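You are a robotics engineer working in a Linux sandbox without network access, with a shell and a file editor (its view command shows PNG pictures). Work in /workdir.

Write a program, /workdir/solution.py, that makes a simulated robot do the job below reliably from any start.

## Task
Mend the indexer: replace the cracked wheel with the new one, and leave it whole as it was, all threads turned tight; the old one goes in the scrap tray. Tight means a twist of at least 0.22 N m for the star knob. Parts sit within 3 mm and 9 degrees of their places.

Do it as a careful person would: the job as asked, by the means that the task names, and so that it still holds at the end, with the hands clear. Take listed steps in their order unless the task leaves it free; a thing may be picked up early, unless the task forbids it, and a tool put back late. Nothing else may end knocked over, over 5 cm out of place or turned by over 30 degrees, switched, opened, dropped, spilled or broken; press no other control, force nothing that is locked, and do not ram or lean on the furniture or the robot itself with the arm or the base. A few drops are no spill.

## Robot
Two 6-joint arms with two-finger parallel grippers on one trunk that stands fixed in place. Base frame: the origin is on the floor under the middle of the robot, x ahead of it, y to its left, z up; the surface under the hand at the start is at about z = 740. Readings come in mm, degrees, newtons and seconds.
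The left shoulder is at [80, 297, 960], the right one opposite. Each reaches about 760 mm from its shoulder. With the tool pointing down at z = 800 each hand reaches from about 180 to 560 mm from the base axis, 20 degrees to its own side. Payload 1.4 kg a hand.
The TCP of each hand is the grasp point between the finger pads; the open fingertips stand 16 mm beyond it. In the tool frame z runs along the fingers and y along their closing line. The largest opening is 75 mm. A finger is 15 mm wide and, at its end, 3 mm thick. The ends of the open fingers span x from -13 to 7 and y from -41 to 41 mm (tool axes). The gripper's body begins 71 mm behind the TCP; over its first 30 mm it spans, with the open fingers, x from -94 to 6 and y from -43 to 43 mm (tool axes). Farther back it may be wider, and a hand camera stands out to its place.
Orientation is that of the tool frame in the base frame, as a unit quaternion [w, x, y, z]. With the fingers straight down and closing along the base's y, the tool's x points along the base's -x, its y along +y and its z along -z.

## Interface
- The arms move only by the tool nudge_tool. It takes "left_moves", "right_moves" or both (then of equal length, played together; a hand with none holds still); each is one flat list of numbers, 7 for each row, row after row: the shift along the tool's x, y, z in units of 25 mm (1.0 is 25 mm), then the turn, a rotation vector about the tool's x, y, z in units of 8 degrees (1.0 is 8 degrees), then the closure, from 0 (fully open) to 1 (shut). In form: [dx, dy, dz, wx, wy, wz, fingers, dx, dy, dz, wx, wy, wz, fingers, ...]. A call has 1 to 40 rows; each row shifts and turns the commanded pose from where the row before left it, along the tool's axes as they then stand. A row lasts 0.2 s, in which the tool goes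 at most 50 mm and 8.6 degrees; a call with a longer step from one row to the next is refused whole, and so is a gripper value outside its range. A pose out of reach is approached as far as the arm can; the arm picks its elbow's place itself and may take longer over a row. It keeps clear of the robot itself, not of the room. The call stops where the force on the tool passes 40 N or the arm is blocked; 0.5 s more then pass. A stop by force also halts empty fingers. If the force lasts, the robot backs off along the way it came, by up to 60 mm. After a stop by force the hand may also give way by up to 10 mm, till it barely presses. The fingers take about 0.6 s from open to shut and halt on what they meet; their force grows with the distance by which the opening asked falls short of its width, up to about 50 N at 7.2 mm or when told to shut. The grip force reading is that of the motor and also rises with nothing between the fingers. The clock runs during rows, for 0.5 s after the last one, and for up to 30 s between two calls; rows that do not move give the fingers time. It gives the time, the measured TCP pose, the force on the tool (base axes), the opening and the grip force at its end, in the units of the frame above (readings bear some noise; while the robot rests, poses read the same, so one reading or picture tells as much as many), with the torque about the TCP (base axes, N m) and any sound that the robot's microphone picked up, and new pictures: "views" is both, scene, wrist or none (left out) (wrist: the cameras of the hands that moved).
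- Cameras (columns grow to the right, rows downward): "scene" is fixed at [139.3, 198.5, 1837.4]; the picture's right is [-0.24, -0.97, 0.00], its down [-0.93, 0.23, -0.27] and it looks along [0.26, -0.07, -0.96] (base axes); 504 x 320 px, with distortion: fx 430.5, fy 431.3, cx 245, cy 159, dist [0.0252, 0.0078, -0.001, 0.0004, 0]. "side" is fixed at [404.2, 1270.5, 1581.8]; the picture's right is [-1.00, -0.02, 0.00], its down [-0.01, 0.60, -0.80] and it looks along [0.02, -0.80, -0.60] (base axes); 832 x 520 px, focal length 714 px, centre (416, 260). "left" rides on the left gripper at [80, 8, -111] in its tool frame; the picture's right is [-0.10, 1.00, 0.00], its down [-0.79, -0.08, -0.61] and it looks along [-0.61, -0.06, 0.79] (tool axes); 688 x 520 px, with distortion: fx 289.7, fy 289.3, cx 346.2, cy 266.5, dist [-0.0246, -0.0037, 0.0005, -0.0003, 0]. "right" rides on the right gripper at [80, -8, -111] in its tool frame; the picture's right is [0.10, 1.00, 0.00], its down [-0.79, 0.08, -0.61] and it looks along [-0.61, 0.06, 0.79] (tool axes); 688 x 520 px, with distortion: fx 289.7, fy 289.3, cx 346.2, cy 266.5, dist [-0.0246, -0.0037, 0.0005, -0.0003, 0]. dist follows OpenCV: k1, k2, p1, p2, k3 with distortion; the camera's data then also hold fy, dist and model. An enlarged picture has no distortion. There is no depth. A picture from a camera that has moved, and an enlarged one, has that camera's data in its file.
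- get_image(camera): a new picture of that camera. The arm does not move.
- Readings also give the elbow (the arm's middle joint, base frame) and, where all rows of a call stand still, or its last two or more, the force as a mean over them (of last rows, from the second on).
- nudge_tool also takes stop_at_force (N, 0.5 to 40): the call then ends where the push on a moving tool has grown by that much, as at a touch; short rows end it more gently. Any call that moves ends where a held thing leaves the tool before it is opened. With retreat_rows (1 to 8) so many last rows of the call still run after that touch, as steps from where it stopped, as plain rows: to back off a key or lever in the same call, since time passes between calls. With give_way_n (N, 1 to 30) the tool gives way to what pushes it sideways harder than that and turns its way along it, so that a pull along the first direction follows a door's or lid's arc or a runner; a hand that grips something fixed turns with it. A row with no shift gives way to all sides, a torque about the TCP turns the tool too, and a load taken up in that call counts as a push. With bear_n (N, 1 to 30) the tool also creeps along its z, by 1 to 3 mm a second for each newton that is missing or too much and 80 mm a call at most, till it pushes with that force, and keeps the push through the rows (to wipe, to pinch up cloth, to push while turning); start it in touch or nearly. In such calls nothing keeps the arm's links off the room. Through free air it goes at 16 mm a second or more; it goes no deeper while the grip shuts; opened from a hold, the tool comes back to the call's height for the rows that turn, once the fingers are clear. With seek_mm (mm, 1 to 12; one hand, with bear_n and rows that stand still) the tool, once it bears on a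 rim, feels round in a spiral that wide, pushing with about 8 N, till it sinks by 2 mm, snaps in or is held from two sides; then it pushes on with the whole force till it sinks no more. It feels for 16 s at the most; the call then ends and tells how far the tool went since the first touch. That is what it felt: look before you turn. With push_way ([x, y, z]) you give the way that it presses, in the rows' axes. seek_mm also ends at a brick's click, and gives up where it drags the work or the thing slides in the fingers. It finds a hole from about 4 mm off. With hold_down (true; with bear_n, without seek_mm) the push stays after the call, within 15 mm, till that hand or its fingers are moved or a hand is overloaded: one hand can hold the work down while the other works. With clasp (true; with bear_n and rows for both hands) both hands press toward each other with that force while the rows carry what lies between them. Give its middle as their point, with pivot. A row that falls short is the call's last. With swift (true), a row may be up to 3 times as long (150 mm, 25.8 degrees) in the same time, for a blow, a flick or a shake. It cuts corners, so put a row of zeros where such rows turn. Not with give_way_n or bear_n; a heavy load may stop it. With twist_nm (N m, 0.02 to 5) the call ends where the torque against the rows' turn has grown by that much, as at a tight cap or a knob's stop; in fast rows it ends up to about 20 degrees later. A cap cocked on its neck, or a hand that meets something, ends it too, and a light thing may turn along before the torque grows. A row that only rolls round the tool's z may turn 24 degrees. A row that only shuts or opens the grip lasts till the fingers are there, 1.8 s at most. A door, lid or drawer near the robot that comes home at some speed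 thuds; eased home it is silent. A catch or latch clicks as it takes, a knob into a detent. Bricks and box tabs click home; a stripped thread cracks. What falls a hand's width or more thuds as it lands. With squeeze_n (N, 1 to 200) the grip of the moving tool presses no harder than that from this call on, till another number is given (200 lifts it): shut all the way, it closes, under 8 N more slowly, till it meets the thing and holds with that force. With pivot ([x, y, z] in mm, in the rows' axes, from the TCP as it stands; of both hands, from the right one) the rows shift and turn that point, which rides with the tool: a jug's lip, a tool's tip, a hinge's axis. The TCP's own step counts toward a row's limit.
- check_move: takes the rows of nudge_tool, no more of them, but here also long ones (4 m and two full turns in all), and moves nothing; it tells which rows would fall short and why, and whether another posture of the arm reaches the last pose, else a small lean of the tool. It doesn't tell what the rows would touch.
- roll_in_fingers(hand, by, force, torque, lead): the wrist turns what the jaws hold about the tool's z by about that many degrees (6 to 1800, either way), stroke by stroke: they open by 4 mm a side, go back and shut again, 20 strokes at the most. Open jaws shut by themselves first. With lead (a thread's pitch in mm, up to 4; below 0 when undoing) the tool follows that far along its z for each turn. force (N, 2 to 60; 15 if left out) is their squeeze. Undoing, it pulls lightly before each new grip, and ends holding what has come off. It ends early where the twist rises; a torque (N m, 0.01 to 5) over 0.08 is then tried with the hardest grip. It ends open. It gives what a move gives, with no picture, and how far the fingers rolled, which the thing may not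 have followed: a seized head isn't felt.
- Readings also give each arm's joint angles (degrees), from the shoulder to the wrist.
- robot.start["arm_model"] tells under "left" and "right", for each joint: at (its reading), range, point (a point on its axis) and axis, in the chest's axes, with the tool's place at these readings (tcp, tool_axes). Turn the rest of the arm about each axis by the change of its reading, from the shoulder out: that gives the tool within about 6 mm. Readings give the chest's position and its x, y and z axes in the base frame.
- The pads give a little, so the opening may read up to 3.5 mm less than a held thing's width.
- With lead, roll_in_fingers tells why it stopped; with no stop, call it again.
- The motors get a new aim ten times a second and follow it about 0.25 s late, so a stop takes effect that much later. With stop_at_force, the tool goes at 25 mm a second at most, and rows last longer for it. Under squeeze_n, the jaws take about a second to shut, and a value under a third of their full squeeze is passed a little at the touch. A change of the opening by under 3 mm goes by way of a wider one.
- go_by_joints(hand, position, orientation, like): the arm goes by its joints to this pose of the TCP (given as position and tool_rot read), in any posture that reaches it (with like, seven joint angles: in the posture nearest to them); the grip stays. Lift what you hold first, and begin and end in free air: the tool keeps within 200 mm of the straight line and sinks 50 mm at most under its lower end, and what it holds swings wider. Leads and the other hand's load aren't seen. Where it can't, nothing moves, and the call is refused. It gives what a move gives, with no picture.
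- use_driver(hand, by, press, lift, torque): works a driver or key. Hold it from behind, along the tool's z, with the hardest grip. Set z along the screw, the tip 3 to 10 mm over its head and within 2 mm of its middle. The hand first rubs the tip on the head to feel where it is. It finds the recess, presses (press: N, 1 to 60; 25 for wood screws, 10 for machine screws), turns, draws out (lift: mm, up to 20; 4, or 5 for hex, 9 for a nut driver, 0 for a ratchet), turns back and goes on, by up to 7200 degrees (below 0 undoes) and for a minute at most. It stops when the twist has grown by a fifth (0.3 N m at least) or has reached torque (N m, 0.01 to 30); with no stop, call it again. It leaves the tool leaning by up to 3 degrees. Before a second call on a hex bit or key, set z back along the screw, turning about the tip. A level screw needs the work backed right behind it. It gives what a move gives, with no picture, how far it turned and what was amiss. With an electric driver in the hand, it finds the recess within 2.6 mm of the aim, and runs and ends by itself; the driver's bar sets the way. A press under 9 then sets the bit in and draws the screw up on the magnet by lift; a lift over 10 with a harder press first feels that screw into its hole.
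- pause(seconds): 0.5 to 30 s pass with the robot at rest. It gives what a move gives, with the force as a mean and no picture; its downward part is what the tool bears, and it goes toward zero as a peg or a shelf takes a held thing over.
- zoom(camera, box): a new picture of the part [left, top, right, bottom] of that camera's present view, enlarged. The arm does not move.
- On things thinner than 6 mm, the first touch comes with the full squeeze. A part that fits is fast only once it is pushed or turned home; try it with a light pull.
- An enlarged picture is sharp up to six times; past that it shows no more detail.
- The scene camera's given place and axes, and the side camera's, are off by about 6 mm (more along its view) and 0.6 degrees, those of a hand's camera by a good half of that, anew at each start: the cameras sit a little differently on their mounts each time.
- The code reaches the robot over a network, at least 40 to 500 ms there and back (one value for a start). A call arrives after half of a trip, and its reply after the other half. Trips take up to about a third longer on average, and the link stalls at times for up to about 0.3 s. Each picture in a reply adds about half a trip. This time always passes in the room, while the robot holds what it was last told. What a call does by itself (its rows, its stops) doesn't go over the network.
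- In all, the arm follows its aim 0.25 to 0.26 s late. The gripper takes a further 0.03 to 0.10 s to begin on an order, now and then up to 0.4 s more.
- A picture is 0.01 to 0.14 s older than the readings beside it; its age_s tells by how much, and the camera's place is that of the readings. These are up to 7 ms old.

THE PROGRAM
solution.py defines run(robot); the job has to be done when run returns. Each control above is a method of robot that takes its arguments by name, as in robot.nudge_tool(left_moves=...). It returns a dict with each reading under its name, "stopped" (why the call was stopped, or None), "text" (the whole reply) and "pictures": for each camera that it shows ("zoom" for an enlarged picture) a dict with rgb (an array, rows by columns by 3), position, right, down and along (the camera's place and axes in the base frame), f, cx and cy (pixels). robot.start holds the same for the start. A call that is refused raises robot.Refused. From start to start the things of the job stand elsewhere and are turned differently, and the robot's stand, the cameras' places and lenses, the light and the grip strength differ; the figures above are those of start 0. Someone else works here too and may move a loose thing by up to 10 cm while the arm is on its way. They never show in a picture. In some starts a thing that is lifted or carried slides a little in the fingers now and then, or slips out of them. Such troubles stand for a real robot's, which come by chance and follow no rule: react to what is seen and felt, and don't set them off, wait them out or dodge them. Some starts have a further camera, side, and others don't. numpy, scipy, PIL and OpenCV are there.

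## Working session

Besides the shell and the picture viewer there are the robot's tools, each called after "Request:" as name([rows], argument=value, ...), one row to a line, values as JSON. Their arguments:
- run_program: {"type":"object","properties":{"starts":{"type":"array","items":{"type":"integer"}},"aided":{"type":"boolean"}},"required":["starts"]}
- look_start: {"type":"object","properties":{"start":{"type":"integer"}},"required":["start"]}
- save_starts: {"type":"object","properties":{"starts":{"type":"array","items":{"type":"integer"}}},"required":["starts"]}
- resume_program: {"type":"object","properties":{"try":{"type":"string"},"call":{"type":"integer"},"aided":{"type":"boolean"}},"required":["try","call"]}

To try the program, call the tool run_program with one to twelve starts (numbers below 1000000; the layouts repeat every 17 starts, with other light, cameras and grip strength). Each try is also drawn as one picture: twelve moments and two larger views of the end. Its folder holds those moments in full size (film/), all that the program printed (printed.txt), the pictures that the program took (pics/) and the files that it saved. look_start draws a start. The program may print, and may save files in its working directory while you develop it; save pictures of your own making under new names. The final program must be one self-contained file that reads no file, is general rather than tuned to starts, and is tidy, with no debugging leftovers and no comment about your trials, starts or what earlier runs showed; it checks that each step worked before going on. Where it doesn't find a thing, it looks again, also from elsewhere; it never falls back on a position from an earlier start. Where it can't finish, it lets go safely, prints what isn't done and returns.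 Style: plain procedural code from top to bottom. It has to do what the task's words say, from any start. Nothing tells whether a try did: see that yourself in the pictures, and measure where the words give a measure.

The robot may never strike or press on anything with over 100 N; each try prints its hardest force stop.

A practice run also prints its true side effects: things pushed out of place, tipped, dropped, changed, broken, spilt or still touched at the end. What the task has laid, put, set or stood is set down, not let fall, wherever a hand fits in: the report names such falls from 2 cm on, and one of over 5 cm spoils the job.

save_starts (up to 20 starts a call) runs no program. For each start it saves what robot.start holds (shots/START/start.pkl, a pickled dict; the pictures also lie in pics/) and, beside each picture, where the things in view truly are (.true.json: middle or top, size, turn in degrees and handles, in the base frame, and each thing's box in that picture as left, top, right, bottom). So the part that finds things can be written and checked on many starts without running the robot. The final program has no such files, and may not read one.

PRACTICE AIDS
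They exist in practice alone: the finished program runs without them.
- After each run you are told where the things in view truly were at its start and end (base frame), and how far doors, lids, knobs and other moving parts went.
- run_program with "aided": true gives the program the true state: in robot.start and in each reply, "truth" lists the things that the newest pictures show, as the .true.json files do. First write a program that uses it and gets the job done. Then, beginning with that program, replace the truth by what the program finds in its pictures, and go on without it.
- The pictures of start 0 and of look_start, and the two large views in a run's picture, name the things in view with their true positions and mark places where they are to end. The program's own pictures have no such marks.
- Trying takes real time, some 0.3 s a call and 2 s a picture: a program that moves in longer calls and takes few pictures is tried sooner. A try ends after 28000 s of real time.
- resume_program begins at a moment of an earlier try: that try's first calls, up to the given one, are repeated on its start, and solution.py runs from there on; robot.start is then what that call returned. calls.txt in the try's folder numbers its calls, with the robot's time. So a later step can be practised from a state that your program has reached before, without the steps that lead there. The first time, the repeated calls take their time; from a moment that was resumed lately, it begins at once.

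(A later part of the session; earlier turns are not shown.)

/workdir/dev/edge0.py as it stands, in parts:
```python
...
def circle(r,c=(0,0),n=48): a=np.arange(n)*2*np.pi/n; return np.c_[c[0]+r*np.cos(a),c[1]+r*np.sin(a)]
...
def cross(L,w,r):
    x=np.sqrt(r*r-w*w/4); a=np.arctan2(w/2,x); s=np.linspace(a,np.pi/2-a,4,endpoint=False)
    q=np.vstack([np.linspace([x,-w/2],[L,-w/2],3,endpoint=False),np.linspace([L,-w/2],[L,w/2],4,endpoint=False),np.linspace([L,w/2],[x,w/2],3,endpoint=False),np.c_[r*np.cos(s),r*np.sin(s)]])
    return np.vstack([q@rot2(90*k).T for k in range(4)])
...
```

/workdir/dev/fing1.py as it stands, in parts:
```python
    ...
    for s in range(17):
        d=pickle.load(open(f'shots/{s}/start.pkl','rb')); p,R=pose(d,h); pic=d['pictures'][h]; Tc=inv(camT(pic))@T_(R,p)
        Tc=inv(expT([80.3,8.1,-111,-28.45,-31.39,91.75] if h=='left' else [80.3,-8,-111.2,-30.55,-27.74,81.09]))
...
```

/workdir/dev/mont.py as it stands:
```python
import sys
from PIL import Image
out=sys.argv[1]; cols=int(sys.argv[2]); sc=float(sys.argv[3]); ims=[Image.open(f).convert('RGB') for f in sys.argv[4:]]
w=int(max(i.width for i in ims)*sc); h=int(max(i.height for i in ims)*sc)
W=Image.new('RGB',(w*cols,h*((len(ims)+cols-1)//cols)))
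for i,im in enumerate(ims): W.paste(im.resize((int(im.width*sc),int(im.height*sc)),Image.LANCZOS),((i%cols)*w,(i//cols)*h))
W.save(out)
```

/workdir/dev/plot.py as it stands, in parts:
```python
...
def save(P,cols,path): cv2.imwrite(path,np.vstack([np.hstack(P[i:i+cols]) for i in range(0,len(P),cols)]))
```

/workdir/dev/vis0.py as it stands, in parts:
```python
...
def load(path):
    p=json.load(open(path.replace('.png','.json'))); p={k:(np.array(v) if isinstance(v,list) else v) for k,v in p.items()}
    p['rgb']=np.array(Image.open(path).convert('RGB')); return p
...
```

```bash
cd /workdir; mkdir -p src; cat > src/a_head.py <<'E'
"""Mend the indexer: take the stack off the shaft, scrap the cracked wheel, build it up again.

Lengths are in mm and angles in degrees. A pose is a 4 x 4 matrix. A part's origin is the
middle of its underside. The arms read some degrees wrong, so every look through a hand's
camera fits edge models of the things in view and corrects that arm's calibration too.
"""
from types import SimpleNamespace as Record

import cv2
import numpy as np
from numpy.linalg import inv, norm
from scipy.spatial.transform import Rotation

TABLE = 740.0


class Trouble(Exception):
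    """A step did not work."""


# ---------------------------------------------------------------- poses

def frame(place=(0, 0, 0), turn=(0, 0, 0)):
    pose = np.eye(4)
    pose[:3, :3] = cv2.Rodrigues(np.radians(np.array(turn, float)))[0]
    pose[:3, 3] = place
    return pose


def upright(x, y, z, yaw=0.0):
    return frame((x, y, z), (0, 0, yaw))


def raised(pose, height):
    return frame((0, 0, height)) @ pose


def turn_of(matrix):
    return Rotation.from_matrix(matrix[:3, :3]).as_rotvec(degrees=True)


def yaw_of(pose):
    return np.degrees(np.arctan2(pose[1, 0], pose[0, 0]))


def tilt_of(pose):
    return np.degrees(np.arccos(np.clip(pose[2, 2], -1, 1)))


def wrap(angle, period=360.0):
    return (angle + period / 2) % period - period / 2


def carry(pose, points):
    return np.asarray(points, float) @ pose[:3, :3].T + pose[:3, 3]


def difference(goal, pose):
    """Shift and turn from pose to goal, in base axes."""
    return np.r_[goal[:3, 3] - pose[:3, 3], turn_of(goal[:3, :3] @ pose[:3, :3].T)]


def displaced(pose, change):
    moved = frame(turn=change[3:]) @ pose
    moved[:3, 3] = pose[:3, 3] + change[:3]
    return moved


def pointing_down(place, yaw, lean=0.0):
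    """Tool pose whose camera looks toward yaw, the fingers leaning that way by lean."""
    return frame(place, (0, 0, yaw)) @ frame(turn=(0, 180 - lean, 0))


E
cat > src/b_shapes.py <<'E'
# ---------------------------------------------------------------- shapes

def arc(radius, start=0.0, end=360.0, count=36, centre=(0, 0)):
    angle = np.radians(np.linspace(start, end, count, endpoint=False))
    return radius * np.c_[np.cos(angle), np.sin(angle)] + centre


def polyline(corners, spacing):
    corners = np.array(corners, float)
    return np.vstack([np.linspace(a, b, max(2, round(norm(b - a) / spacing)), endpoint=False)
                      for a, b in zip(corners, corners[1:])])


def rectangle(width, depth, centre=(0, 0), spacing=8.0):
    corners = np.array([[1, -1], [1, 1], [-1, 1], [-1, -1], [1, -1]]) * [width / 2, depth / 2]
    return polyline(corners + centre, spacing)


def fourfold(quarter):
    return np.vstack([quarter @ upright(0, 0, 0, 90 * k)[:2, :2].T for k in range(4)])


def edges_of(outline, *heights):
    """Edge samples [x, y, z, direction] along a closed outline at each height."""
    ahead = np.roll(outline, -1, 0)
    along = (ahead - outline) / norm(ahead - outline, axis=1, keepdims=True)
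    ones = np.ones(len(outline))
    return np.vstack([np.c_[(outline + ahead) / 2, z * ones, along, 0 * ones] for z in heights])


def edge_between(a, b, count):
    a, b = np.array(a, float), np.array(b, float)
    share = (np.arange(count)[:, None] + 0.5) / count
    return np.c_[a + (b - a) * share, np.tile((b - a) / norm(b - a), (count, 1))]


def prism(outline, bottom, top, hole=None):
    """An upright solid that can hide edges, with its plan drawn at 4 cells a mm."""
    corner = outline.min(0) - 1
    plan = np.zeros(((outline.max(0) + 1 - corner) * 4).astype(int)[::-1], np.uint8)
    for line, value in ((outline, 1), (hole, 0)):
        if line is not None:
            cv2.fillPoly(plan, [np.round((line - corner) * 4).astype(np.int32)], value)
    return Record(plan=cv2.erode(plan, np.ones((4, 4), np.uint8)), corner=corner,
                  bottom=bottom, top=top, outline=outline)


def shape_of(layers, hole, height, period, marks=()):
    """A part of layers (outline, bottom, top) with a hole; it looks the same every period degrees."""
    edges = [edges_of(*layer) for layer in layers] + [edges_of(hole, height), *marks]
    return Record(edges=np.vstack(edges), solids=[prism(*layer, hole) for layer in layers],
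                  height=height, period=period,
                  radius=max(norm(layer[0], axis=1).max() for layer in layers))


def base_shape():
    plate, sensor = rectangle(190, 150), rectangle(24, 14, (0, 66), 4)
    gearbox = rectangle(66, 66)
    screws = [edges_of(arc(4.5, count=10, centre=(x, y)), 14.5) for x in (-84, 84) for y in (-64, 64)]
    solids = [prism(plate, 0, 12), prism(gearbox, 12, 46), prism(rectangle(66, 30, (58, 0)), 14, 44),
              prism(sensor, 110, 122), prism(arc(5, centre=(0, 66)), 12, 110),
              prism(rectangle(12, 12), 46, 106), prism(arc(4), 106, 133)]
    edges = [edges_of(plate, 12), edges_of(sensor, 122), *screws]
    return Record(edges=np.vstack(edges), solids=solids, height=133.0, period=360.0, radius=121.0)


def finger_shape(gap):
    edges = []
    for side in (1, -1):
        for a, b, count in (((6.5, 2.6, 10.6), (6.5, 6.6, -11.4), 12), ((6.5, 8.2, -16.4), (6.5, 16.7, -36.4), 8),
                            ((6.5, 0.4, 12.9), (6.5, 1.4, 12.9), 4), ((-10.6, 0, 9.6), (-28.6, 0, -16.4), 12)):
            ends = (np.array([a, b]) + [0, gap / 2, 0]) * [1, side, 1]
            edges.append(edge_between(*ends, count))
    return Record(edges=np.vstack(edges), solids=[])


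SQUARE_HOLE = rectangle(13, 13, spacing=3)
WHEEL_OUTLINE = fourfold(np.vstack([arc(19.5, 279.8, 80.2, 14, (45, 0)), arc(52, 21.7, 68.3, 10)]))
CAM_OUTLINE = fourfold(np.vstack([polyline([(14.6, -6.5), (24, -6.5), (24, 6.5), (14.6, 6.5)], 3),
                                  arc(16, 24, 66, 3)]))
KNOB_OUTLINE = arc(1, count=60) * (19.6 + 1.15 * np.cos(np.radians(np.arange(60) * 36)))[:, None]

BASE = base_shape()
WHEEL = shape_of([(WHEEL_OUTLINE, 0, 7), (arc(16), 7, 19)], SQUARE_HOLE, 19, 90)
SPACER = shape_of([(arc(14.5), 0, 12)], arc(10, count=24), 12, 0)
CAM = shape_of([(CAM_OUTLINE, 0, 10)], SQUARE_HOLE, 10, 90)
WASHER = shape_of([(arc(16), 0, 8)], arc(5, count=18), 8, 0)
KNOB = shape_of([(arc(9), 0, 4), (KNOB_OUTLINE, 4, 18)], arc(4.7, count=18), 19, 60,
                [edges_of(arc(8.6, count=24), 19)])


E
cat > src/c_arm.py <<'E'
# ---------------------------------------------------------------- arms

REAL_JOINTS = [0, 1, 3, 4, 5, 6]
JOINT_FRICTION = np.array([0.3, 1.15, 0.7, 0.45, 0.55, 0.6])
JOINT_RESOLUTION = np.array([0.08, 0.15, 0.12, 0.12, 0.12, 0.25])
CAMERA_MOUNTS = {"left": frame((80.3, 8.1, -111), (-28.45, -31.39, 91.75)),
                 "right": frame((80.3, -8.0, -111.2), (-30.55, -27.74, 81.09))}
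# A calibration is: six joint offsets, a shift of the stand, shift and turn of the camera's mount.
CALIBRATION_SPREAD = np.array([1, 1.5, 1.5, 2.5, 2.5, 2.5, 2, 2, 2, 3, 3, 4, 0.4, 0.4, 0.4])
FULL_GAP = 75.0


def make_hand(robot, name):
    model, chest = robot.start["arm_model"][name], np.array(robot.start["chest position"])
    hand = Record(robot=robot, name=name, closure=0.0, load=None, friction=JOINT_FRICTION.copy(),
                  zero=np.array(model["at"])[REAL_JOINTS], limits=np.array(model["range"])[REAL_JOINTS],
                  points=np.array(model["point"])[REAL_JOINTS] + chest, axes=np.array(model["axis"])[REAL_JOINTS],
                  home=frame(model["tcp"] + chest, turn_of(np.array(model["tool_axes"]).T)),
                  calibration=np.zeros(15), doubt=np.diag(CALIBRATION_SPREAD ** 2))
    hand.joints = hand.zero
    take_reading(hand, robot.start)
    hand.aim = hand.joints
    return hand


def forward(hand, joints):
    """Tool pose of the arm model, and how it changes with each joint."""
    pose, axes, points = np.eye(4), [], []
    for axis, point, angle in zip(hand.axes, hand.points, joints - hand.zero):
        axes.append(pose[:3, :3] @ axis)
        points.append(carry(pose, point))
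        swing = frame(turn=axis * angle)
        swing[:3, 3] = point - swing[:3, :3] @ point
        pose = pose @ swing
    pose = pose @ hand.home
    return pose, np.c_[np.radians(np.cross(axes, pose[:3, 3] - points)), axes].T


def inverse(hand, goal, joints):
    """Joints of the arm model for a tool pose, and whether they reach it."""
    for _ in range(40):
        pose, jacobian = forward(hand, joints)
        miss = difference(goal, pose)
        if norm(miss) < 0.005:
            return joints, True
        step = np.linalg.solve(jacobian.T @ jacobian + 1e-4 * np.eye(6), jacobian.T @ miss)
        joints = joints + step * min(1, 20 / abs(step).max())
    return joints, False


def tool_pose(hand, calibration=None):
    """Where the tool truly is."""
    calibration = hand.calibration if calibration is None else calibration
    return frame(calibration[6:9]) @ forward(hand, hand.joints + calibration[:6])[0]


def mount_pose(hand, calibration=None):
    calibration = hand.calibration if calibration is None else calibration
    return displaced(CAMERA_MOUNTS[hand.name], calibration[9:])


def camera_pose(hand):
    return tool_pose(hand) @ mount_pose(hand)


def joints_for(hand, goal, near=None):
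    """Joint readings that put the tool truly at goal, or None if it is out of reach."""
    if near is None:
        bearing = np.degrees(np.arctan2(*(goal[1::-1, 3] - hand.points[0, 1::-1])))
        roll = wrap(yaw_of(goal @ frame(turn=(0, 180, 0))) - bearing)
        near = np.array([bearing * hand.axes[0, 2], 30, 90, 55, 90, roll * hand.axes[5, 2]])
    offsets = hand.calibration[:6]
    joints, reached = inverse(hand, frame(-hand.calibration[6:9]) @ goal, near + offsets)
    joints = joints - offsets
    return joints if reached and joint_room(hand, joints) > 0 else None


def joint_room(hand, joints):
    """Degrees left to the nearest joint limit; a stretched elbow counts as a limit."""
    return min((joints - hand.limits[:, 0] - [1, 1, 20, 1, 1, 1]).min(), (hand.limits[:, 1] - 1 - joints).min())


def take_reading(hand, reply):
    w, x, y, z = reply[hand.name + "_tool_rot"]
    pose = frame(reply[hand.name + "_position"], Rotation.from_quat([x, y, z, w]).as_rotvec(degrees=True))
    joints = inverse(hand, pose, np.array(reply[hand.name + "_joint angles"])[REAL_JOINTS])[0]
    travel = min(abs(joints - hand.joints).max(), 40)
    drift = np.r_[np.full(6, 0.04 + 0.005 * travel), np.full(3, 0.15 + 0.02 * travel), np.zeros(6)]
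    hand.doubt = hand.doubt + np.diag(drift ** 2) * 0.3
    hand.joints, hand.gap, hand.reply = joints, reply[hand.name + "_finger_gap"], reply
    return reply


def send(hand, aims, **options):
    """Command a list of joint aims, one row each, and return the last reply."""
    rows, pose = [], forward(hand, hand.aim)[0]
    for aim in aims:
        start, change = pose, difference(forward(hand, aim)[0], pose)
        count = int(max(norm(change[:3]) / 48, norm(change[3:]) / 8.3)) + 1
        for k in range(1, count + 1):
            ahead = displaced(start, change * k / count)
            step = inv(pose) @ ahead
            rows.append([*step[:3, 3] / 25, *turn_of(step) / 8, hand.closure])
            pose = ahead
    for first in range(0, len(rows), 40):
        moves = {hand.name + "_moves": np.ravel(rows[first:first + 40]).tolist()}
        reply = take_reading(hand, hand.robot.nudge_tool(**moves, **options))
        if reply["stopped"]:
            hand.aim = hand.joints
            return reply
    hand.aim = aims[-1]
    return reply


def follow(hand, path, free=True, **options):
    """Run along joint readings, leading each joint by its friction, and ease off at the end."""
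    aims, way, anchor, before = [], np.zeros(6), hand.joints, hand.joints
    for joints in [*path, path[-1], path[-1]]:
        moving = abs(joints - anchor) > JOINT_RESOLUTION
        way, anchor = np.where(moving, np.sign(joints - anchor), way), np.where(moving, joints, anchor)
        aims.append(joints + way * hand.friction)
    reply = send(hand, aims + [path[-1] + 0.4 * way * hand.friction], **options)
    if free and not reply["stopped"]:
        short = np.clip(path[-1] - hand.joints, -2, 2) * abs(way)
        far = abs(path[-1] - before) > 3
        hand.aim = hand.aim - np.where(far, 0.7, 0.45) * short
        hand.friction = np.clip(hand.friction + 0.15 * way * short, 0.6 * JOINT_FRICTION, 1.6 * JOINT_FRICTION)
    return reply


def path_through(hand, goals, step=20.0):
    """Joint readings along straight lines through tool poses, with a soft start and end."""
    path, pose = [hand.joints], tool_pose(hand)
    for goal in goals:
        change = difference(goal, pose)
        count = int(max(norm(change[:3]) / step, norm(change[3:]) / (0.3 * step)) * 1.2) + 1
        for k in np.arange(1, count + 1) / count:
            share = k - 0.1 * np.sin(2 * np.pi * k)
            joints = joints_for(hand, displaced(pose, change * share), path[-1])
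            if joints is None:
                raise Trouble(f"the {hand.name} hand cannot reach {goal[:3, 3].round()}")
            path.append(joints)
        pose = goal
    return path[1:]


def move(hand, *goals, step=20.0, free=True, **options):
    return follow(hand, path_through(hand, goals, step), free, **options)


def settle(hand, goal, across=1.0, upright_by=1.5, tries=6):
    """Correct the tool's pose in free air until it is close to goal."""
    for attempt in range(tries + 1):
        miss = difference(goal, tool_pose(hand))
        close = norm(miss[:2]) < across and abs(miss[2]) < upright_by and norm(miss[3:]) < 0.8
        if close or attempt == tries:
            return close
        move(hand, goal, step=8)


def set_gap(hand, gap, **options):
    hand.closure = float(np.clip(1 - gap / FULL_GAP, 0, 1))
    return send(hand, [hand.aim] * 3, **options)


E
cat > src/d_fit.py <<'E'
# ---------------------------------------------------------------- fitting edge models to pictures

def project(picture, points):
    """Pixels of points given in the camera's frame."""
    depth = np.maximum(points[..., 2], 1.0)
    x, y = points[..., 0] / depth, points[..., 1] / depth
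    if picture.get("dist") is not None:
        k1, k2, p1, p2, k3 = picture["dist"]
        r2 = np.minimum(x * x + y * y, 3.0)
        gain = 1 + r2 * (k1 + r2 * (k2 + r2 * k3))
        x, y = x * gain + 2 * p1 * x * y + p2 * (r2 + 2 * x * x), y * gain + p1 * (r2 + 2 * y * y) + 2 * p2 * x * y
    return np.stack([picture["cx"] - 0.5 + picture["f"] * x,
                     picture["cy"] - 0.5 + picture.get("fy", picture["f"]) * y], -1)


def sample(image, pixels):
    pixels = pixels.astype(np.float32)
    return cv2.remap(image, pixels[..., 0], pixels[..., 1], cv2.INTER_LINEAR, borderMode=cv2.BORDER_REPLICATE)


def prepared(hand, picture):
    """The picture with smoothed tones, and a mask of what the hand itself covers."""
    picture = dict(picture)
    picture["tones"] = cv2.GaussianBlur(16 * np.sqrt(picture["rgb"].astype(np.float32)), (0, 0), 0.8)
    covered = np.zeros(picture["rgb"].shape[:2], np.uint8)
    tip, knee, root = (-4, 3.5, 14), (-33, 8.5, -14), (-85, 29, -62)
    blocks = [[(x, y, z) for x in (-95, 10) for y in (-66, 66) for z in (-58, -100)]]
    for side in (1, -1):
        for levels in ((tip, knee), (knee, root)):
            blocks.append([(x, side * (hand.gap / 2 + y), z) for back, thick, z in levels
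                           for x in (back, 7.5) for y in (-1, thick)])
    for block in blocks:
        corners = project(picture, carry(inv(mount_pose(hand)), block))
        cv2.fillConvexPoly(covered, cv2.convexHull(np.clip(corners, -9999, 9999).astype(np.int32)), 1)
    picture["covered"] = covered
    return picture


def photograph(hand):
    return prepared(hand, hand.robot.get_image(camera=hand.name)["pictures"][hand.name])


def enlarge(hand, points):
    """An enlarged picture that holds these points."""
    whole = hand.robot.start["pictures"][hand.name]
    size = np.array(whole["rgb"].shape[1::-1], float)
    pixels = np.clip(project(whole, carry(inv(camera_pose(hand)), points)), 0, size)
    half = size / 2 * np.clip((np.ptp(pixels, axis=0) / size).max(), 0.2, 0.98)
    middle = np.clip((pixels.min(0) + pixels.max(0)) / 2, half + 0.5, size - half - 0.5)
    reply = hand.robot.zoom(camera=hand.name, box=[*(middle - half).tolist(), *(middle + half).tolist()])
    return prepared(hand, reply["pictures"]["zoom"])


def hidden_by(solid, points, eye):
    rays = eye - points
    span = np.c_[solid.bottom + 0.4 - points[:, 2], solid.top - 0.4 - points[:, 2]] / (rays[:, 2:] + 1e-9)
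    span = np.sort(np.clip(span, 0, 1), 1)
    along = span[:, :1] + np.diff(span) * np.linspace(0, 1, 10)
    cells = np.round((points[:, None, :2] + along[..., None] * rays[:, None, :2] - solid.corner) * 4)
    cells = np.clip(cells, 0, np.array(solid.plan.shape[::-1]) - 1).astype(int)
    return solid.plan[cells[..., 1], cells[..., 0]].any(1) & (span[:, 1] > span[:, 0])


def in_camera(hand, things, calibration=None):
    """Pose of each thing in the camera's frame; a held thing's own pose is in the tool's frame."""
    from_tool = inv(mount_pose(hand, calibration))
    from_base = from_tool @ inv(tool_pose(hand, calibration))
    return [(from_tool if thing.held else from_base) @ thing.pose for thing in things]


def visible_edges(picture, things, poses, index):
    """Edge samples of one thing that the picture should show."""
    edges = things[index].shape.edges
    points = carry(poses[index], edges[:, :3])
    pixels = np.round(project(picture, points)).astype(int)
    height, width = picture["rgb"].shape[:2]
    shown = (points[:, 2] > 25) & (pixels > 4).all(1) & (pixels < [width - 5, height - 5]).all(1)
    if things[index].shape.solids:
        shown[shown] = picture["covered"][pixels[shown, 1], pixels[shown, 0]] == 0
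        for thing, pose in zip(things, poses):
            back = inv(pose)
            for solid in thing.shape.solids:
                shown[shown] = ~hidden_by(solid, carry(back, points[shown]), back[:3, 3])
    return edges[shown]


def pixels_and_normals(picture, pose, edges):
    pixels = project(picture, carry(pose, edges[:, :3]))
    along = project(picture, carry(pose, edges[:, :3] + 0.1 * edges[:, 3:])) - pixels
    return pixels, along[..., ::-1] * [1, -1] / (norm(along, axis=-1, keepdims=True) + 1e-9)


def nearest_edge(picture, pixels, normals, reach):
    """Distance along each normal to the likeliest edge within reach, and that edge's contrast."""
    offsets = np.arange(-np.ceil(reach) - 1, np.ceil(reach) + 1.1, 0.5)
    line = pixels[:, None] + offsets[:, None] * normals[:, None]
    sideways = (normals[:, ::-1] * [1, -1])[:, None]
    profile = sum(sample(picture["tones"], line + k * sideways) for k in (-2, 0, 2)) / 3
    slope = norm(profile[:, 2:] - profile[:, :-2], axis=2)
    left, middle, right, offsets = slope[:, :-2], slope[:, 1:-1], slope[:, 2:], offsets[2:-2]
    peaks = middle * ((middle >= left) & (middle > right))
    best = (np.arange(len(pixels)), np.argmax(np.sqrt(peaks) * np.exp(-0.85 * (offsets / reach) ** 2), 1))
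    bend = np.minimum(left[best] - 2 * middle[best] + right[best], -1e-6)
    return offsets[best[1]] + np.clip(0.25 * (left[best] - right[best]) / bend, -0.5, 0.5), peaks[best]


def fit(hand, pictures, things, reaches=(3, 2, 1.2, 0.8)):
    """Adjust the hand's calibration and the things' poses, each within its spread, to the pictures.

    Each thing gets .match, the share of its visible edges that were found, and .seen, their number.
    """
    count = len(hand.calibration)
    first = [thing.pose for thing in things]
    spread = np.concatenate([thing.spread for thing in things]).astype(float)
    free = np.r_[np.ones(count, bool), spread > 0]
    prior = np.diag(np.r_[np.zeros(count), 1 / np.maximum(spread, 1e-3) ** 2])
    prior[:count, :count] = inv(hand.doubt)
    prior = prior[np.ix_(free, free)]
    change = np.zeros(len(free))

    def poses_at(values):
        for k, thing in enumerate(things):
            own = values[count + 6 * k:][:6]
            thing.pose = first[k] @ frame(own[:3], own[3:])
        return in_camera(hand, things, hand.calibration + values[:count])

    for reach in reaches:
        nudged = [poses_at(change + 0.01 * unit) for unit in np.eye(len(free))[free]]
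        poses = poses_at(change)
        misses, slopes, scales, owners, shown = [], [], [], [], np.zeros(len(things))
        for picture in pictures:
            for k, pose in enumerate(poses):
                edges = visible_edges(picture, things, poses, k)
                if len(edges) < 4:
                    continue
                per_mm = picture["f"] / carry(pose, edges[:, :3])[:, 2].mean()
                pixels, normals = pixels_and_normals(picture, pose, edges)
                miss, contrast = nearest_edge(picture, pixels, normals, max(2.5, reach * per_mm))
                slope = [((project(picture, carry(other[k], edges[:, :3])) - pixels) * normals).sum(1) / 0.01
                         for other in nudged]
                found = contrast > 2.5
                shown[k] += len(edges)
                misses.append(miss[found])
                slopes.append(np.transpose(slope)[found])
                scales.append(np.full(found.sum(), 0.35 + 0.2 * reach * per_mm))
                owners.append(np.full(found.sum(), k))
        if not misses:
            break
        miss, slope, scale, owner = (np.concatenate(v) for v in (misses, slopes, scales, owners))
        step = np.zeros(free.sum())
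        for widen in (3, 2, 1.4, 1, 1):
            weight = 1 / (1 + ((miss - slope @ step) / (widen * scale)) ** 2) ** 2 / (3 * scale) ** 2
            information = prior + slope.T @ (weight[:, None] * slope)
            step = np.linalg.solve(information, slope.T @ (weight * miss) - prior @ change[free])
        change[free] += step
    poses_at(change)
    for k, thing in enumerate(things):
        thing.seen = int((abs(miss - slope @ step) < 1.5 * scale)[owner == k].sum()) if misses else 0
        thing.match = thing.seen / max(shown[k], 1)
    if misses:
        hand.calibration = hand.calibration + change[:count]
        hand.doubt = inv(information)[:count, :count]


def edge_scores(picture, edges, poses, blur):
    """How well the edge samples lie on the picture's edges, for each of many poses in the camera."""
    tones = cv2.GaussianBlur(picture["tones"], (0, 0), max(0.5 * blur, 0.3))
    dx, dy = (cv2.Sobel(tones, cv2.CV_32F, *order) * (1 + 0.5 * blur) / 8 for order in ((1, 0), (0, 1)))
    tensor = np.dstack([(dx * dx).sum(2), (dx * dy).sum(2), (dy * dy).sum(2)])
    tensor = cv2.GaussianBlur(tensor, (0, 0), max(0.5 * blur, 0.3))
    pixels, normals = (np.array(v) for v in zip(*[pixels_and_normals(picture, pose, edges) for pose in poses]))
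    xx, xy, yy = np.moveaxis(sample(tensor, pixels), -1, 0)
    across = xx * normals[..., 0] ** 2 + 2 * xy * normals[..., 0] * normals[..., 1] + yy * normals[..., 1] ** 2
    sharp = np.sqrt(np.maximum(across, 0)) - np.sqrt(np.maximum(xx + yy - across, 0))
    return (sharp / (np.sqrt(xx + yy) + 4)).mean(1)


def scan(hand, picture, things, thing, changes, blur=1.0):
    """Give the thing the best of several trial changes of pose (blur: their spacing in mm)."""
    poses = in_camera(hand, things)
    index = [other is thing for other in things].index(True)
    edges = visible_edges(picture, things, poses, index)
    if len(edges) > 8:
        trials = [frame(change[:3], change[3:]) for change in changes]
        per_mm = picture["f"] / poses[index][2, 3]
        scores = edge_scores(picture, edges, [poses[index] @ trial for trial in trials], 0.5 * blur * per_mm)
        thing.pose = thing.pose @ trials[np.argmax(scores)]


def grid(*axes):
    return np.stack(np.meshgrid(*axes), -1).reshape(-1, len(axes))


def calibrate_camera(hand):
    """Find where the camera sits relative to the open fingers."""
    fingers = Record(shape=finger_shape(hand.gap), pose=np.eye(4), held=True, spread=np.zeros(6))
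    corners = grid([6.5], [-62, 62], [32, -40])
    picture = enlarge(hand, carry(tool_pose(hand), corners))
    scan(hand, picture, [fingers], fingers,
         grid([-4, -2, 0, 2, 4], np.arange(-9, 9.1, 1.5), np.arange(-14, 14.1, 2), [0], [0], [0]), 1.5)
    before = hand.calibration.copy(), hand.doubt
    hand.calibration[9:12] -= fingers.pose[:3, 3]
    fingers.pose = np.eye(4)
    fit(hand, [picture], [fingers], (2, 1.5, 1, 0.6))
    if fingers.match < 0.8:
        hand.calibration, hand.doubt = before
    return fingers.match >= 0.8


E
cat > dev/hooks.py <<'E'
# ======== development hooks
import pickle, time as _time
from PIL import Image as _Image
np.set_printoptions(precision=2,suppress=True,linewidth=220)
_LOG=[]; _fit=fit; _N=[0]
def _overlay(hand,picture,things):
    im=picture['rgb'].copy(); poses=in_camera(hand,things)
    for k in range(len(things)):
        e=visible_edges(picture,things,poses,k)
        if len(e)<4: continue
        uv,n=pixels_and_normals(picture,poses[k],e); d,g=nearest_edge(picture,uv,n,3)
        for q,a,b in zip(uv,d,g): cv2.circle(im,tuple(int(t) for t in np.round(q*8)),8,(0,255,0) if abs(a)<1.2 and b>2.5 else (255,0,0),-1,cv2.LINE_AA,3)
    cs,_=cv2.findContours(picture['covered'],cv2.RETR_LIST,cv2.CHAIN_APPROX_SIMPLE); cv2.drawContours(im,cs,-1,(255,255,0),1)
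    return im
def fit(hand,pictures,things,*a,**k):
    pre=[t.pose for t in things]; cal0=hand.calibration.copy(); d0=hand.doubt; T0=tool_pose(hand)
    _fit(hand,pictures,things,*a,**k); _N[0]+=1
    print(f'fit{_N[0]} t={hand.reply["time_s"]}',hand.name,'dT',difference(tool_pose(hand),T0),' '.join(f'{getattr(t,"name","fingers")[:5]}:{t.match:.2f}/{t.seen}' for t in things if t.seen or t.held))
    _Image.fromarray(np.hstack([cv2.resize(_overlay(hand,p,things),(688,520)) for p in pictures])).save(f'fit{_N[0]:03d}.jpg',quality=88)
    pickle.dump(dict(hand={k:v for k,v in vars(hand).items() if k not in('robot','reply','load')},cal0=cal0,doubt0=d0,reading={k:v for k,v in hand.reply.items() if k!='pictures'},
        pictures=[{**{k:v for k,v in p.items() if k not in('tones','covered','rgb')},'png':cv2.imencode('.png',p['rgb'])[1]} for p in pictures],
        things=[dict(name=getattr(t,'name','fingers'),pre=p,pose=t.pose,held=t.held,spread=t.spread,match=t.match) for t,p in zip(things,pre)]),open(f'fit{_N[0]:03d}.pkl','wb'))
def p6(T): return np.r_[T[:3,3],yaw_of(T),tilt_of(T)]
def truth(r): return {t['name']:t for t in r['truth'] if 'centre' in t}
def tpose(t): return upright(t['centre'][0],t['centre'][1],t['foot_top_z'][0],t['yaw'])
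def show(tag,hand,goal=None):
    r=hand.reply;h=hand.name
    print(tag,r['time_s'],tool_pose(hand)[:3,3],'' if goal is None else difference(tool_pose(hand),goal),'F',r[h+'_ft_force'],r[h+'_ft_torque'],'gap',hand.gap,r[h+'_grip_force'],r['stopped'] or '')
def extra(r): return [l for l in r['text'].split('\n') if not l.startswith(('left_','right_','chest','time_s','left joints','right joints'))]
E
cat > dev/e5.py <<'E'
def world(robot):
    T=truth(robot.start); base=Record(name='base',shape=BASE,pose=tpose(T['indexer base']),held=False,spread=np.zeros(6))
    P={}
    for n,s,z in [('cracked wheel',WHEEL,50),('wheel spacer',SPACER,69),('pocket wheel',WHEEL,81),('timing cam',CAM,100),('clamp washer',WASHER,110),('star knob',KNOB,118)]:
        P[n]=Record(name=n,shape=s,pose=raised(base.pose,z),held=False,spread=np.array([.3,.3,.3,0,0,1.5]),seat=z)
    return base,P
def first_fix(L,base,P):
    c=base.pose[:3,3]; yaw=yaw_of(base.pose)
    g=pointing_down(c+[0,0,200],yaw); move(L,raised(tool_pose(L),-20),g)
    print('cam',calibrate_camera(L),L.calibration)
    pic=photograph(L); th=[base,*P.values()]
    best=[]
    tr=grid(np.arange(-7,7.1,.7),np.arange(-7,7.1,.7)); poses=[]
    for a in tr:
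        cal=L.calibration.copy(); cal[3:5]+=a; poses.append(in_camera(L,[base],cal)[0])
    e=np.vstack([BASE.edges,WHEEL.edges[96:192]+[0,0,81,0,0,0]]); L.calibration[3:5]+=tr[np.argmax(edge_scores(pic,e,poses,3))]
    fit(L,[pic],th,(6,4,3,2,1.2,.8)); print(L.calibration)
    return g
def run(robot):
    L=make_hand(robot,'left'); base,P=world(robot); g=first_fix(L,base,P); th=[base,*P.values()]
    k=P['star knob']; yaw=yaw_of(base.pose)
    def at(z,yaw=yaw): return pointing_down(base.pose[:3,3]+[0,0,z],yaw)
    for y in (yaw+60,yaw+100,yaw+30):
        move(L,at(185,y)); fit(L,[photograph(L)],th); print(L.calibration)
    yaw=yaw+30
    g=at(160,yaw); move(L,g); print(settle(L,g)); fit(L,[photograph(L)],th); set_gap(L,60)
    g=at(118+5+13,yaw); move(L,g,step=8); show('down',L,g); print(settle(L,g)); show('set',L,g); fit(L,[photograph(L)],th)
    for i in range(3):
        r=take_reading(L,robot.roll_in_fingers(hand='left',by=-360,force=30,lead=-1.25)); L.aim=L.joints; print(extra(r)); show('rolled',L,g)
        k.spread=np.array([.5,.5,3,0,0,30]); pic=enlarge(L,carry(base.pose,grid([-45,45],[-45,45],[60,150])))
        scan(L,pic,th,k,grid([0],[0],np.arange(-1,6,.7),[0],[0],np.arange(-30,30,5))); fit(L,[pic],th); print(p6(inv(base.pose)@k.pose))
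E
cat > dev/mk.sh <<'E'
#!/bin/bash
cd /workdir; cat src/[a-d]_*.py dev/hooks.py "$@" > solution.py; python3 -m py_compile solution.py
E
chmod +x dev/mk.sh; dev/mk.sh dev/e5.py
```

```text
(no output)
```

Request:
run_program(starts=[0], aided=true)

```text
start 0: the program ran to its end; ended at 208 s after 24 calls; force stops 0; side effects: sw upper is still touched; sw cam is still touched; picture: runs/008_start0/film.png
truly, at the start (base frame, mm): indexer base middle [424.0, 162.0, 806.0], turned -104.0 degrees; new wheel middle [401.0, 530.0, 753.0], turned -135.0 degrees; pocket wheel middle [424.0, 162.0, 830.0], turned -104.0 degrees; timing cam middle [424.0, 162.0, 845.0], turned -104.0 degrees; clamp washer middle [424.0, 162.0, 854.0], turned -104.0 degrees; star knob middle [424.0, 162.0, 867.0], turned -104.0 degrees; cracked wheel middle [424.0, 162.0, 799.0], turned -104.0 degrees; scrap tray top [449.0, -80.0, 744.0], turned -88.0 degrees; scrap tray middle [449.0, -80.0, 754.0], turned -88.0 degrees; spares tray middle [426.0, 502.0, 745.0], turned -100.0 degrees
truly, at the end (base frame, mm): indexer base middle [424.0, 162.0, 806.0], turned -103.0 degrees; new wheel middle [401.0, 530.0, 753.0], turned -135.0 degrees; pocket wheel middle [424.0, 162.0, 831.0], turned -101.0 degrees; timing cam middle [424.0, 162.0, 845.0], turned -104.0 degrees; clamp washer middle [424.0, 162.0, 854.0], turned -104.0 degrees; star knob middle [424.0, 162.0, 868.0], turned 42.0 degrees; cracked wheel middle [424.0, 162.0, 799.0], turned -103.0 degrees; scrap tray top [449.0, -80.0, 744.0], turned -88.0 degrees; scrap tray middle [449.0, -80.0, 754.0], turned -88.0 degrees; indexer leaflet middle [717.0, 188.0, 873.0], turned -108.0 degrees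; spares tray middle [426.0, 502.0, 745.0], turned -100.0 degrees
.31  0.08 -0.03  0.02  0.16]
fit3 t=12.6 left dT [-0.68 -2.35  0.53 -0.13  0.24 -0.2 ] base:0.57/72 crack:0.62/41 pocke:0.75/98 timin:0.62/25 clamp:0.89/8 star :0.94/119
[ 0.13  1.53 -1.63  2.57  1.53 -0.2   2.72 -1.    0.98  2.32 -1.62 -0.35 -0.15  0.25  0.11]
fit4 t=16.8 left dT [-0.19 -0.77 -0.33 -0.1   0.21 -0.13] base:0.75/94 crack:0.78/64 pocke:0.77/111 timin:0.77/34 clamp:0.67/4 star :0.95/125
[ 0.19  1.61 -1.65  2.68  1.37 -0.27  3.19 -1.14  0.99  2.19 -1.89 -0.51 -0.25  0.34  0.06]
fit5 t=22.0 left dT [ 0.7   2.38 -0.71  0.07 -0.01  0.23] base:0.81/99 crack:0.68/48 pocke:0.76/103 timin:0.82/37 clamp:0.83/5 star :0.92/122
[-0.02  1.47 -1.33  2.51  1.44 -0.25  3.95 -0.54  0.69  2.19 -1.89 -0.76 -0.25  0.38  0.06]
True
fit6 t=26.4 left dT [-0.51 -1.44  0.46 -0.04 -0.05 -0.12] base:0.85/90 crack:0.67/45 pocke:0.83/105 timin:0.75/33 clamp:0.83/5 star :0.87/115
down 31.2 [424.26 161.88 877.96] [ 0.26 -0.12  1.96 -0.12 -0.11  0.04] F [-2.0, 0.3, 0.2] [0.02, 0.01, 0.06] gap 59.8 0.1 
True
set 36.0 [423.56 161.59 875.88] [-0.44 -0.41 -0.12  0.02  0.07 -0.05] F [-1.5, 0.6, 0.1] [0.01, -0.04, 0.03] gap 59.8 0.1 
fit7 t=36.0 left dT [ 0.36  0.41  0.16  0.   -0.01  0.02] base:0.86/77 crack:0.77/53 pocke:0.83/100 timin:0.85/41 clamp:0.77/10 star :0.83/110
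['fingers rolled: -153.0', 'strokes: 5', 'stopped: the arm has no room for the strokes']
rolled 81.3 [424.32 158.3  873.64] [  0.32  -3.7   -2.36   2.54  -0.59 159.04] F [3.2, -1.3, -0.6] [-0.06, -0.27, -0.07] gap 39.0 29.1 the arm has no room for the strokes
fit8 t=81.3 left dT [-0.73 -0.41 -1.15  0.02  0.23 -0.1 ] base:0.73/38 crack:0.92/71 pocke:0.82/101 timin:0.82/32 clamp:0.93/14 star :0.86/91
[ -0.02  -0.14 118.09  24.67   0.  ]
['fingers rolled: -3.0', 'strokes: 3']
rolled 148.9 [427.46 157.89 844.99] [  3.46  -4.11 -31.01   0.77   0.91 175.96] F [0.7, 0.2, 1.8] [0.03, 0.05, -0.01] gap 75.1 0.0 
fit9 t=148.9 left dT [-0.22 -0.65  0.6  -0.01 -0.04 -0.1 ] base:0.50/24 crack:0.93/64 pocke:0.89/96 timin:0.78/38 clamp:1.00/17 star :0.83/104
[ -0.13  -0.17 117.6   24.92   0.  ]
['fingers rolled: -3.0', 'strokes: 3', 'stopped: the arm has no room for the strokes']
rolled 207.4 [424.74 157.17 844.01] [  0.74  -4.83 -31.99   3.25   0.79 175.82] F [-0.9, -0.1, -0.2] [-0.03, -0.12, 0.04] gap 48.2 27.7 the arm has no room for the strokes
fit10 t=207.4 left dT [ 0.4   0.05  0.01 -0.   -0.03 -0.01] base:0.46/21 crack:0.91/64 pocke:0.74/74 timin:0.84/31 clamp:0.79/15 star :0.82/84
[ -0.04  -0.32 117.91  25.94   0.  ]
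```

```bash
cd /workdir; head -8 runs/008_start0/printed.txt; cd runs/008_start0; python3 ../../dev/mont.py /workdir/pics/m1.png 2 1 fit001.jpg fit006.jpg fit007.jpg fit008.jpg && echo ok
```

```text
fit1 t=6.0 left dT [0. 0. 0. 0. 0. 0.] finge:0.99/71
cam True [ 0.    0.    0.    0.    0.    0.    0.    0.    0.    2.67 -1.63  0.14 -0.15  0.01  0.1 ]
fit2 t=6.0 left dT [ 4.   -1.88 -2.49  0.07  0.98 -0.12] base:0.78/104 crack:0.69/58 pocke:0.78/117 timin:0.81/38 clamp:0.70/7 star :0.98/124
[-0.15  1.53 -1.59  2.35  1.74 -0.28  1.75 -0.76  0.73  2.66 -1.31  0.08 -0.03  0.02  0.16]
fit3 t=12.6 left dT [-0.68 -2.35  0.53 -0.13  0.24 -0.2 ] base:0.57/72 crack:0.62/41 pocke:0.75/98 timin:0.62/25 clamp:0.89/8 star :0.94/119
[ 0.13  1.53 -1.63  2.57  1.53 -0.2   2.72 -1.    0.98  2.32 -1.62 -0.35 -0.15  0.25  0.11]
fit4 t=16.8 left dT [-0.19 -0.77 -0.33 -0.1   0.21 -0.13] base:0.75/94 crack:0.78/64 pocke:0.77/111 timin:0.77/34 clamp:0.67/4 star :0.95/125
[ 0.19  1.61 -1.65  2.68  1.37 -0.27  3.19 -1.14  0.99  2.19 -1.89 -0.51 -0.25  0.34  0.06]
ok
```

View /workdir/pics/m1.png

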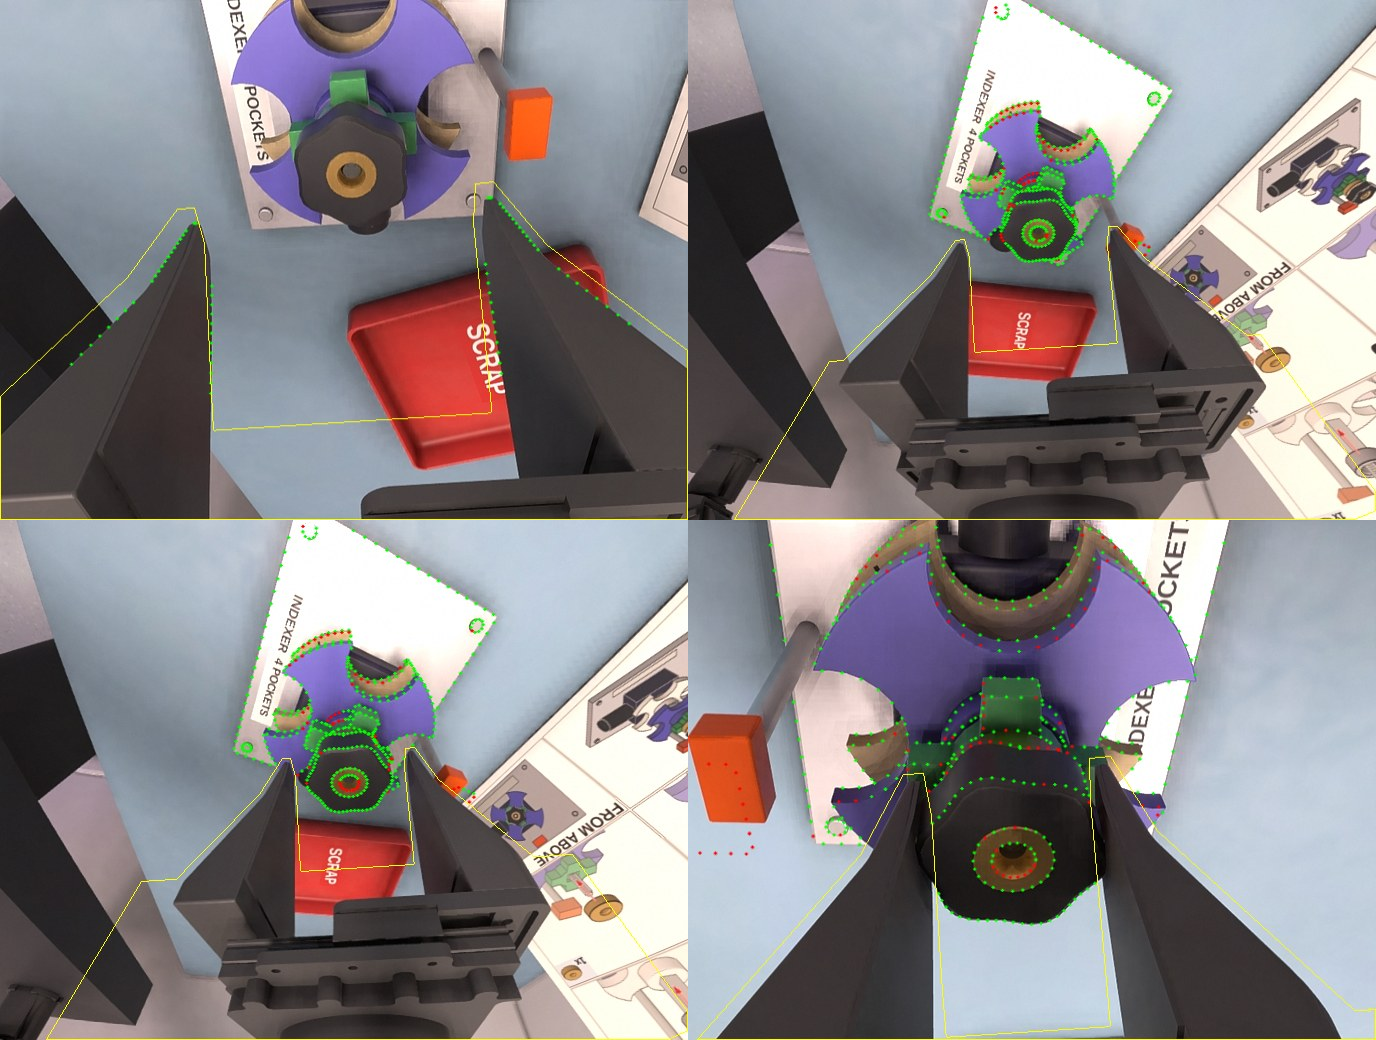

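```bash
cd /workdir; sed -i 's/prism(sensor, 110, 122), prism(arc(5, centre=(0, 66)), 12, 110)/prism(sensor, 98, 110), prism(arc(4, centre=(0, 66)), 12, 98)/; s/edges_of(sensor, 122)/edges_of(sensor, 110)/' src/b_shapes.py
cat >> dev/hooks.py <<'E'
class Counted:
    def __init__(s,robot,n=0): s._r=robot; s.n=n; s.start=robot.start; s.Refused=robot.Refused
    def __getattr__(s,k):
        f=getattr(s._r,k)
        def g(**kw):
            r=f(**kw); s.n+=1; return r
        return g
def save_state(robot,tag,**st):
    hs=[v for v in st.values() if hasattr(v,'robot')]+[h for v in st.values() if isinstance(v,(list,tuple)) for h in v if hasattr(h,'robot')]
    for h in hs: h.robot=None
    pickle.dump((robot.n,robot.start,st),open(f'state_{tag}.pkl','wb')); print('STATE',tag,'call',robot.n)
    for h in hs: h.robot=robot
def load_state(robot,path):
    n,start,st=pickle.load(open(path,'rb')); R=Counted(robot,n); R.start=start
    for v in st.values():
        for h in (v if isinstance(v,(list,tuple)) else [v]):
            if hasattr(h,'robot'): h.robot=R
    return R,st
E
python3 - <<'E'
s=open('/workdir/dev/e5.py').read(); open('/workdir/dev/common.py','w').write(s.split('def run')[0])
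E
cat > dev/e6.py <<'E'
def run(robot):
    robot=Counted(robot)
    L=make_hand(robot,'left'); base,P=world(robot); g=first_fix(L,base,P); th=[base,*P.values()]
    k=P['star knob']; yaw=yaw_of(base.pose); c=base.pose[:3,3]
    def at(z,yaw): return pointing_down(c+[0,0,z],yaw)
    bearing=np.degrees(np.arctan2(c[1]-300,c[0]-60)); y0=bearing-90; y0+=wrap(yaw-y0,60)
    g=at(160,y0); move(L,g); fit(L,[photograph(L)],th); set_gap(L,56)
    z=118+5+13
    for i in range(28):
        g=at(z,y0); move(L,g,step=8); settle(L,g,1.5,1.5,1); set_gap(L,0,squeeze_n=30); show(f'grip{i}',L,g)
        z0=tool_pose(L)[2,3]
        move(L,*[at(z+.2*j,y0+60*j) for j in (1,2,3)],step=27,free=False); show('turned',L,at(z,y0+180))
        z1=tool_pose(L)[2,3]
        move(L,raised(tool_pose(L),6),free=False); show('pull',L); up=tool_pose(L)[2,3]-z1
        if up>4: break
        send(L,[L.joints]); set_gap(L,56)
        k.pose=k.pose@frame(turn=(0,0,180))
        if i%3==0:
            k.spread=np.array([.5,.5,3,1,1,30]); pic=enlarge(L,carry(base.pose,grid([-45,45],[-45,45],[60,150])))
            scan(L,pic,th,k,grid([0],[0],np.arange(-1,4,.7),[0],[0],np.arange(-30,30,5))); fit(L,[pic],th); print('KNOB',i,p6(inv(base.pose)@k.pose)); z=k.pose[2,3]-TABLE+18
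        move(L,*[at(z,y0+60*j) for j in (2,1,0)],step=27)
    save_state(robot,'off',L=L,base=base,P=P)
    move(L,raised(tool_pose(L),25),step=8); show('lifted',L)
    k.held=True; k.pose=inv(tool_pose(L))@upright(*tool_pose(L)[:3,3]-[0,0,18],yaw_of(tool_pose(L))); k.spread=np.array([2,1,2,3,3,3])
    fit(L,[enlarge(L,carry(tool_pose(L),grid([-45,45],[-45,45],[0,60]))),photograph(L)],th); print(p6(tool_pose(L)@k.pose))
E
dev/mk.sh dev/common.py dev/e6.py
```

```text
(no output)
```

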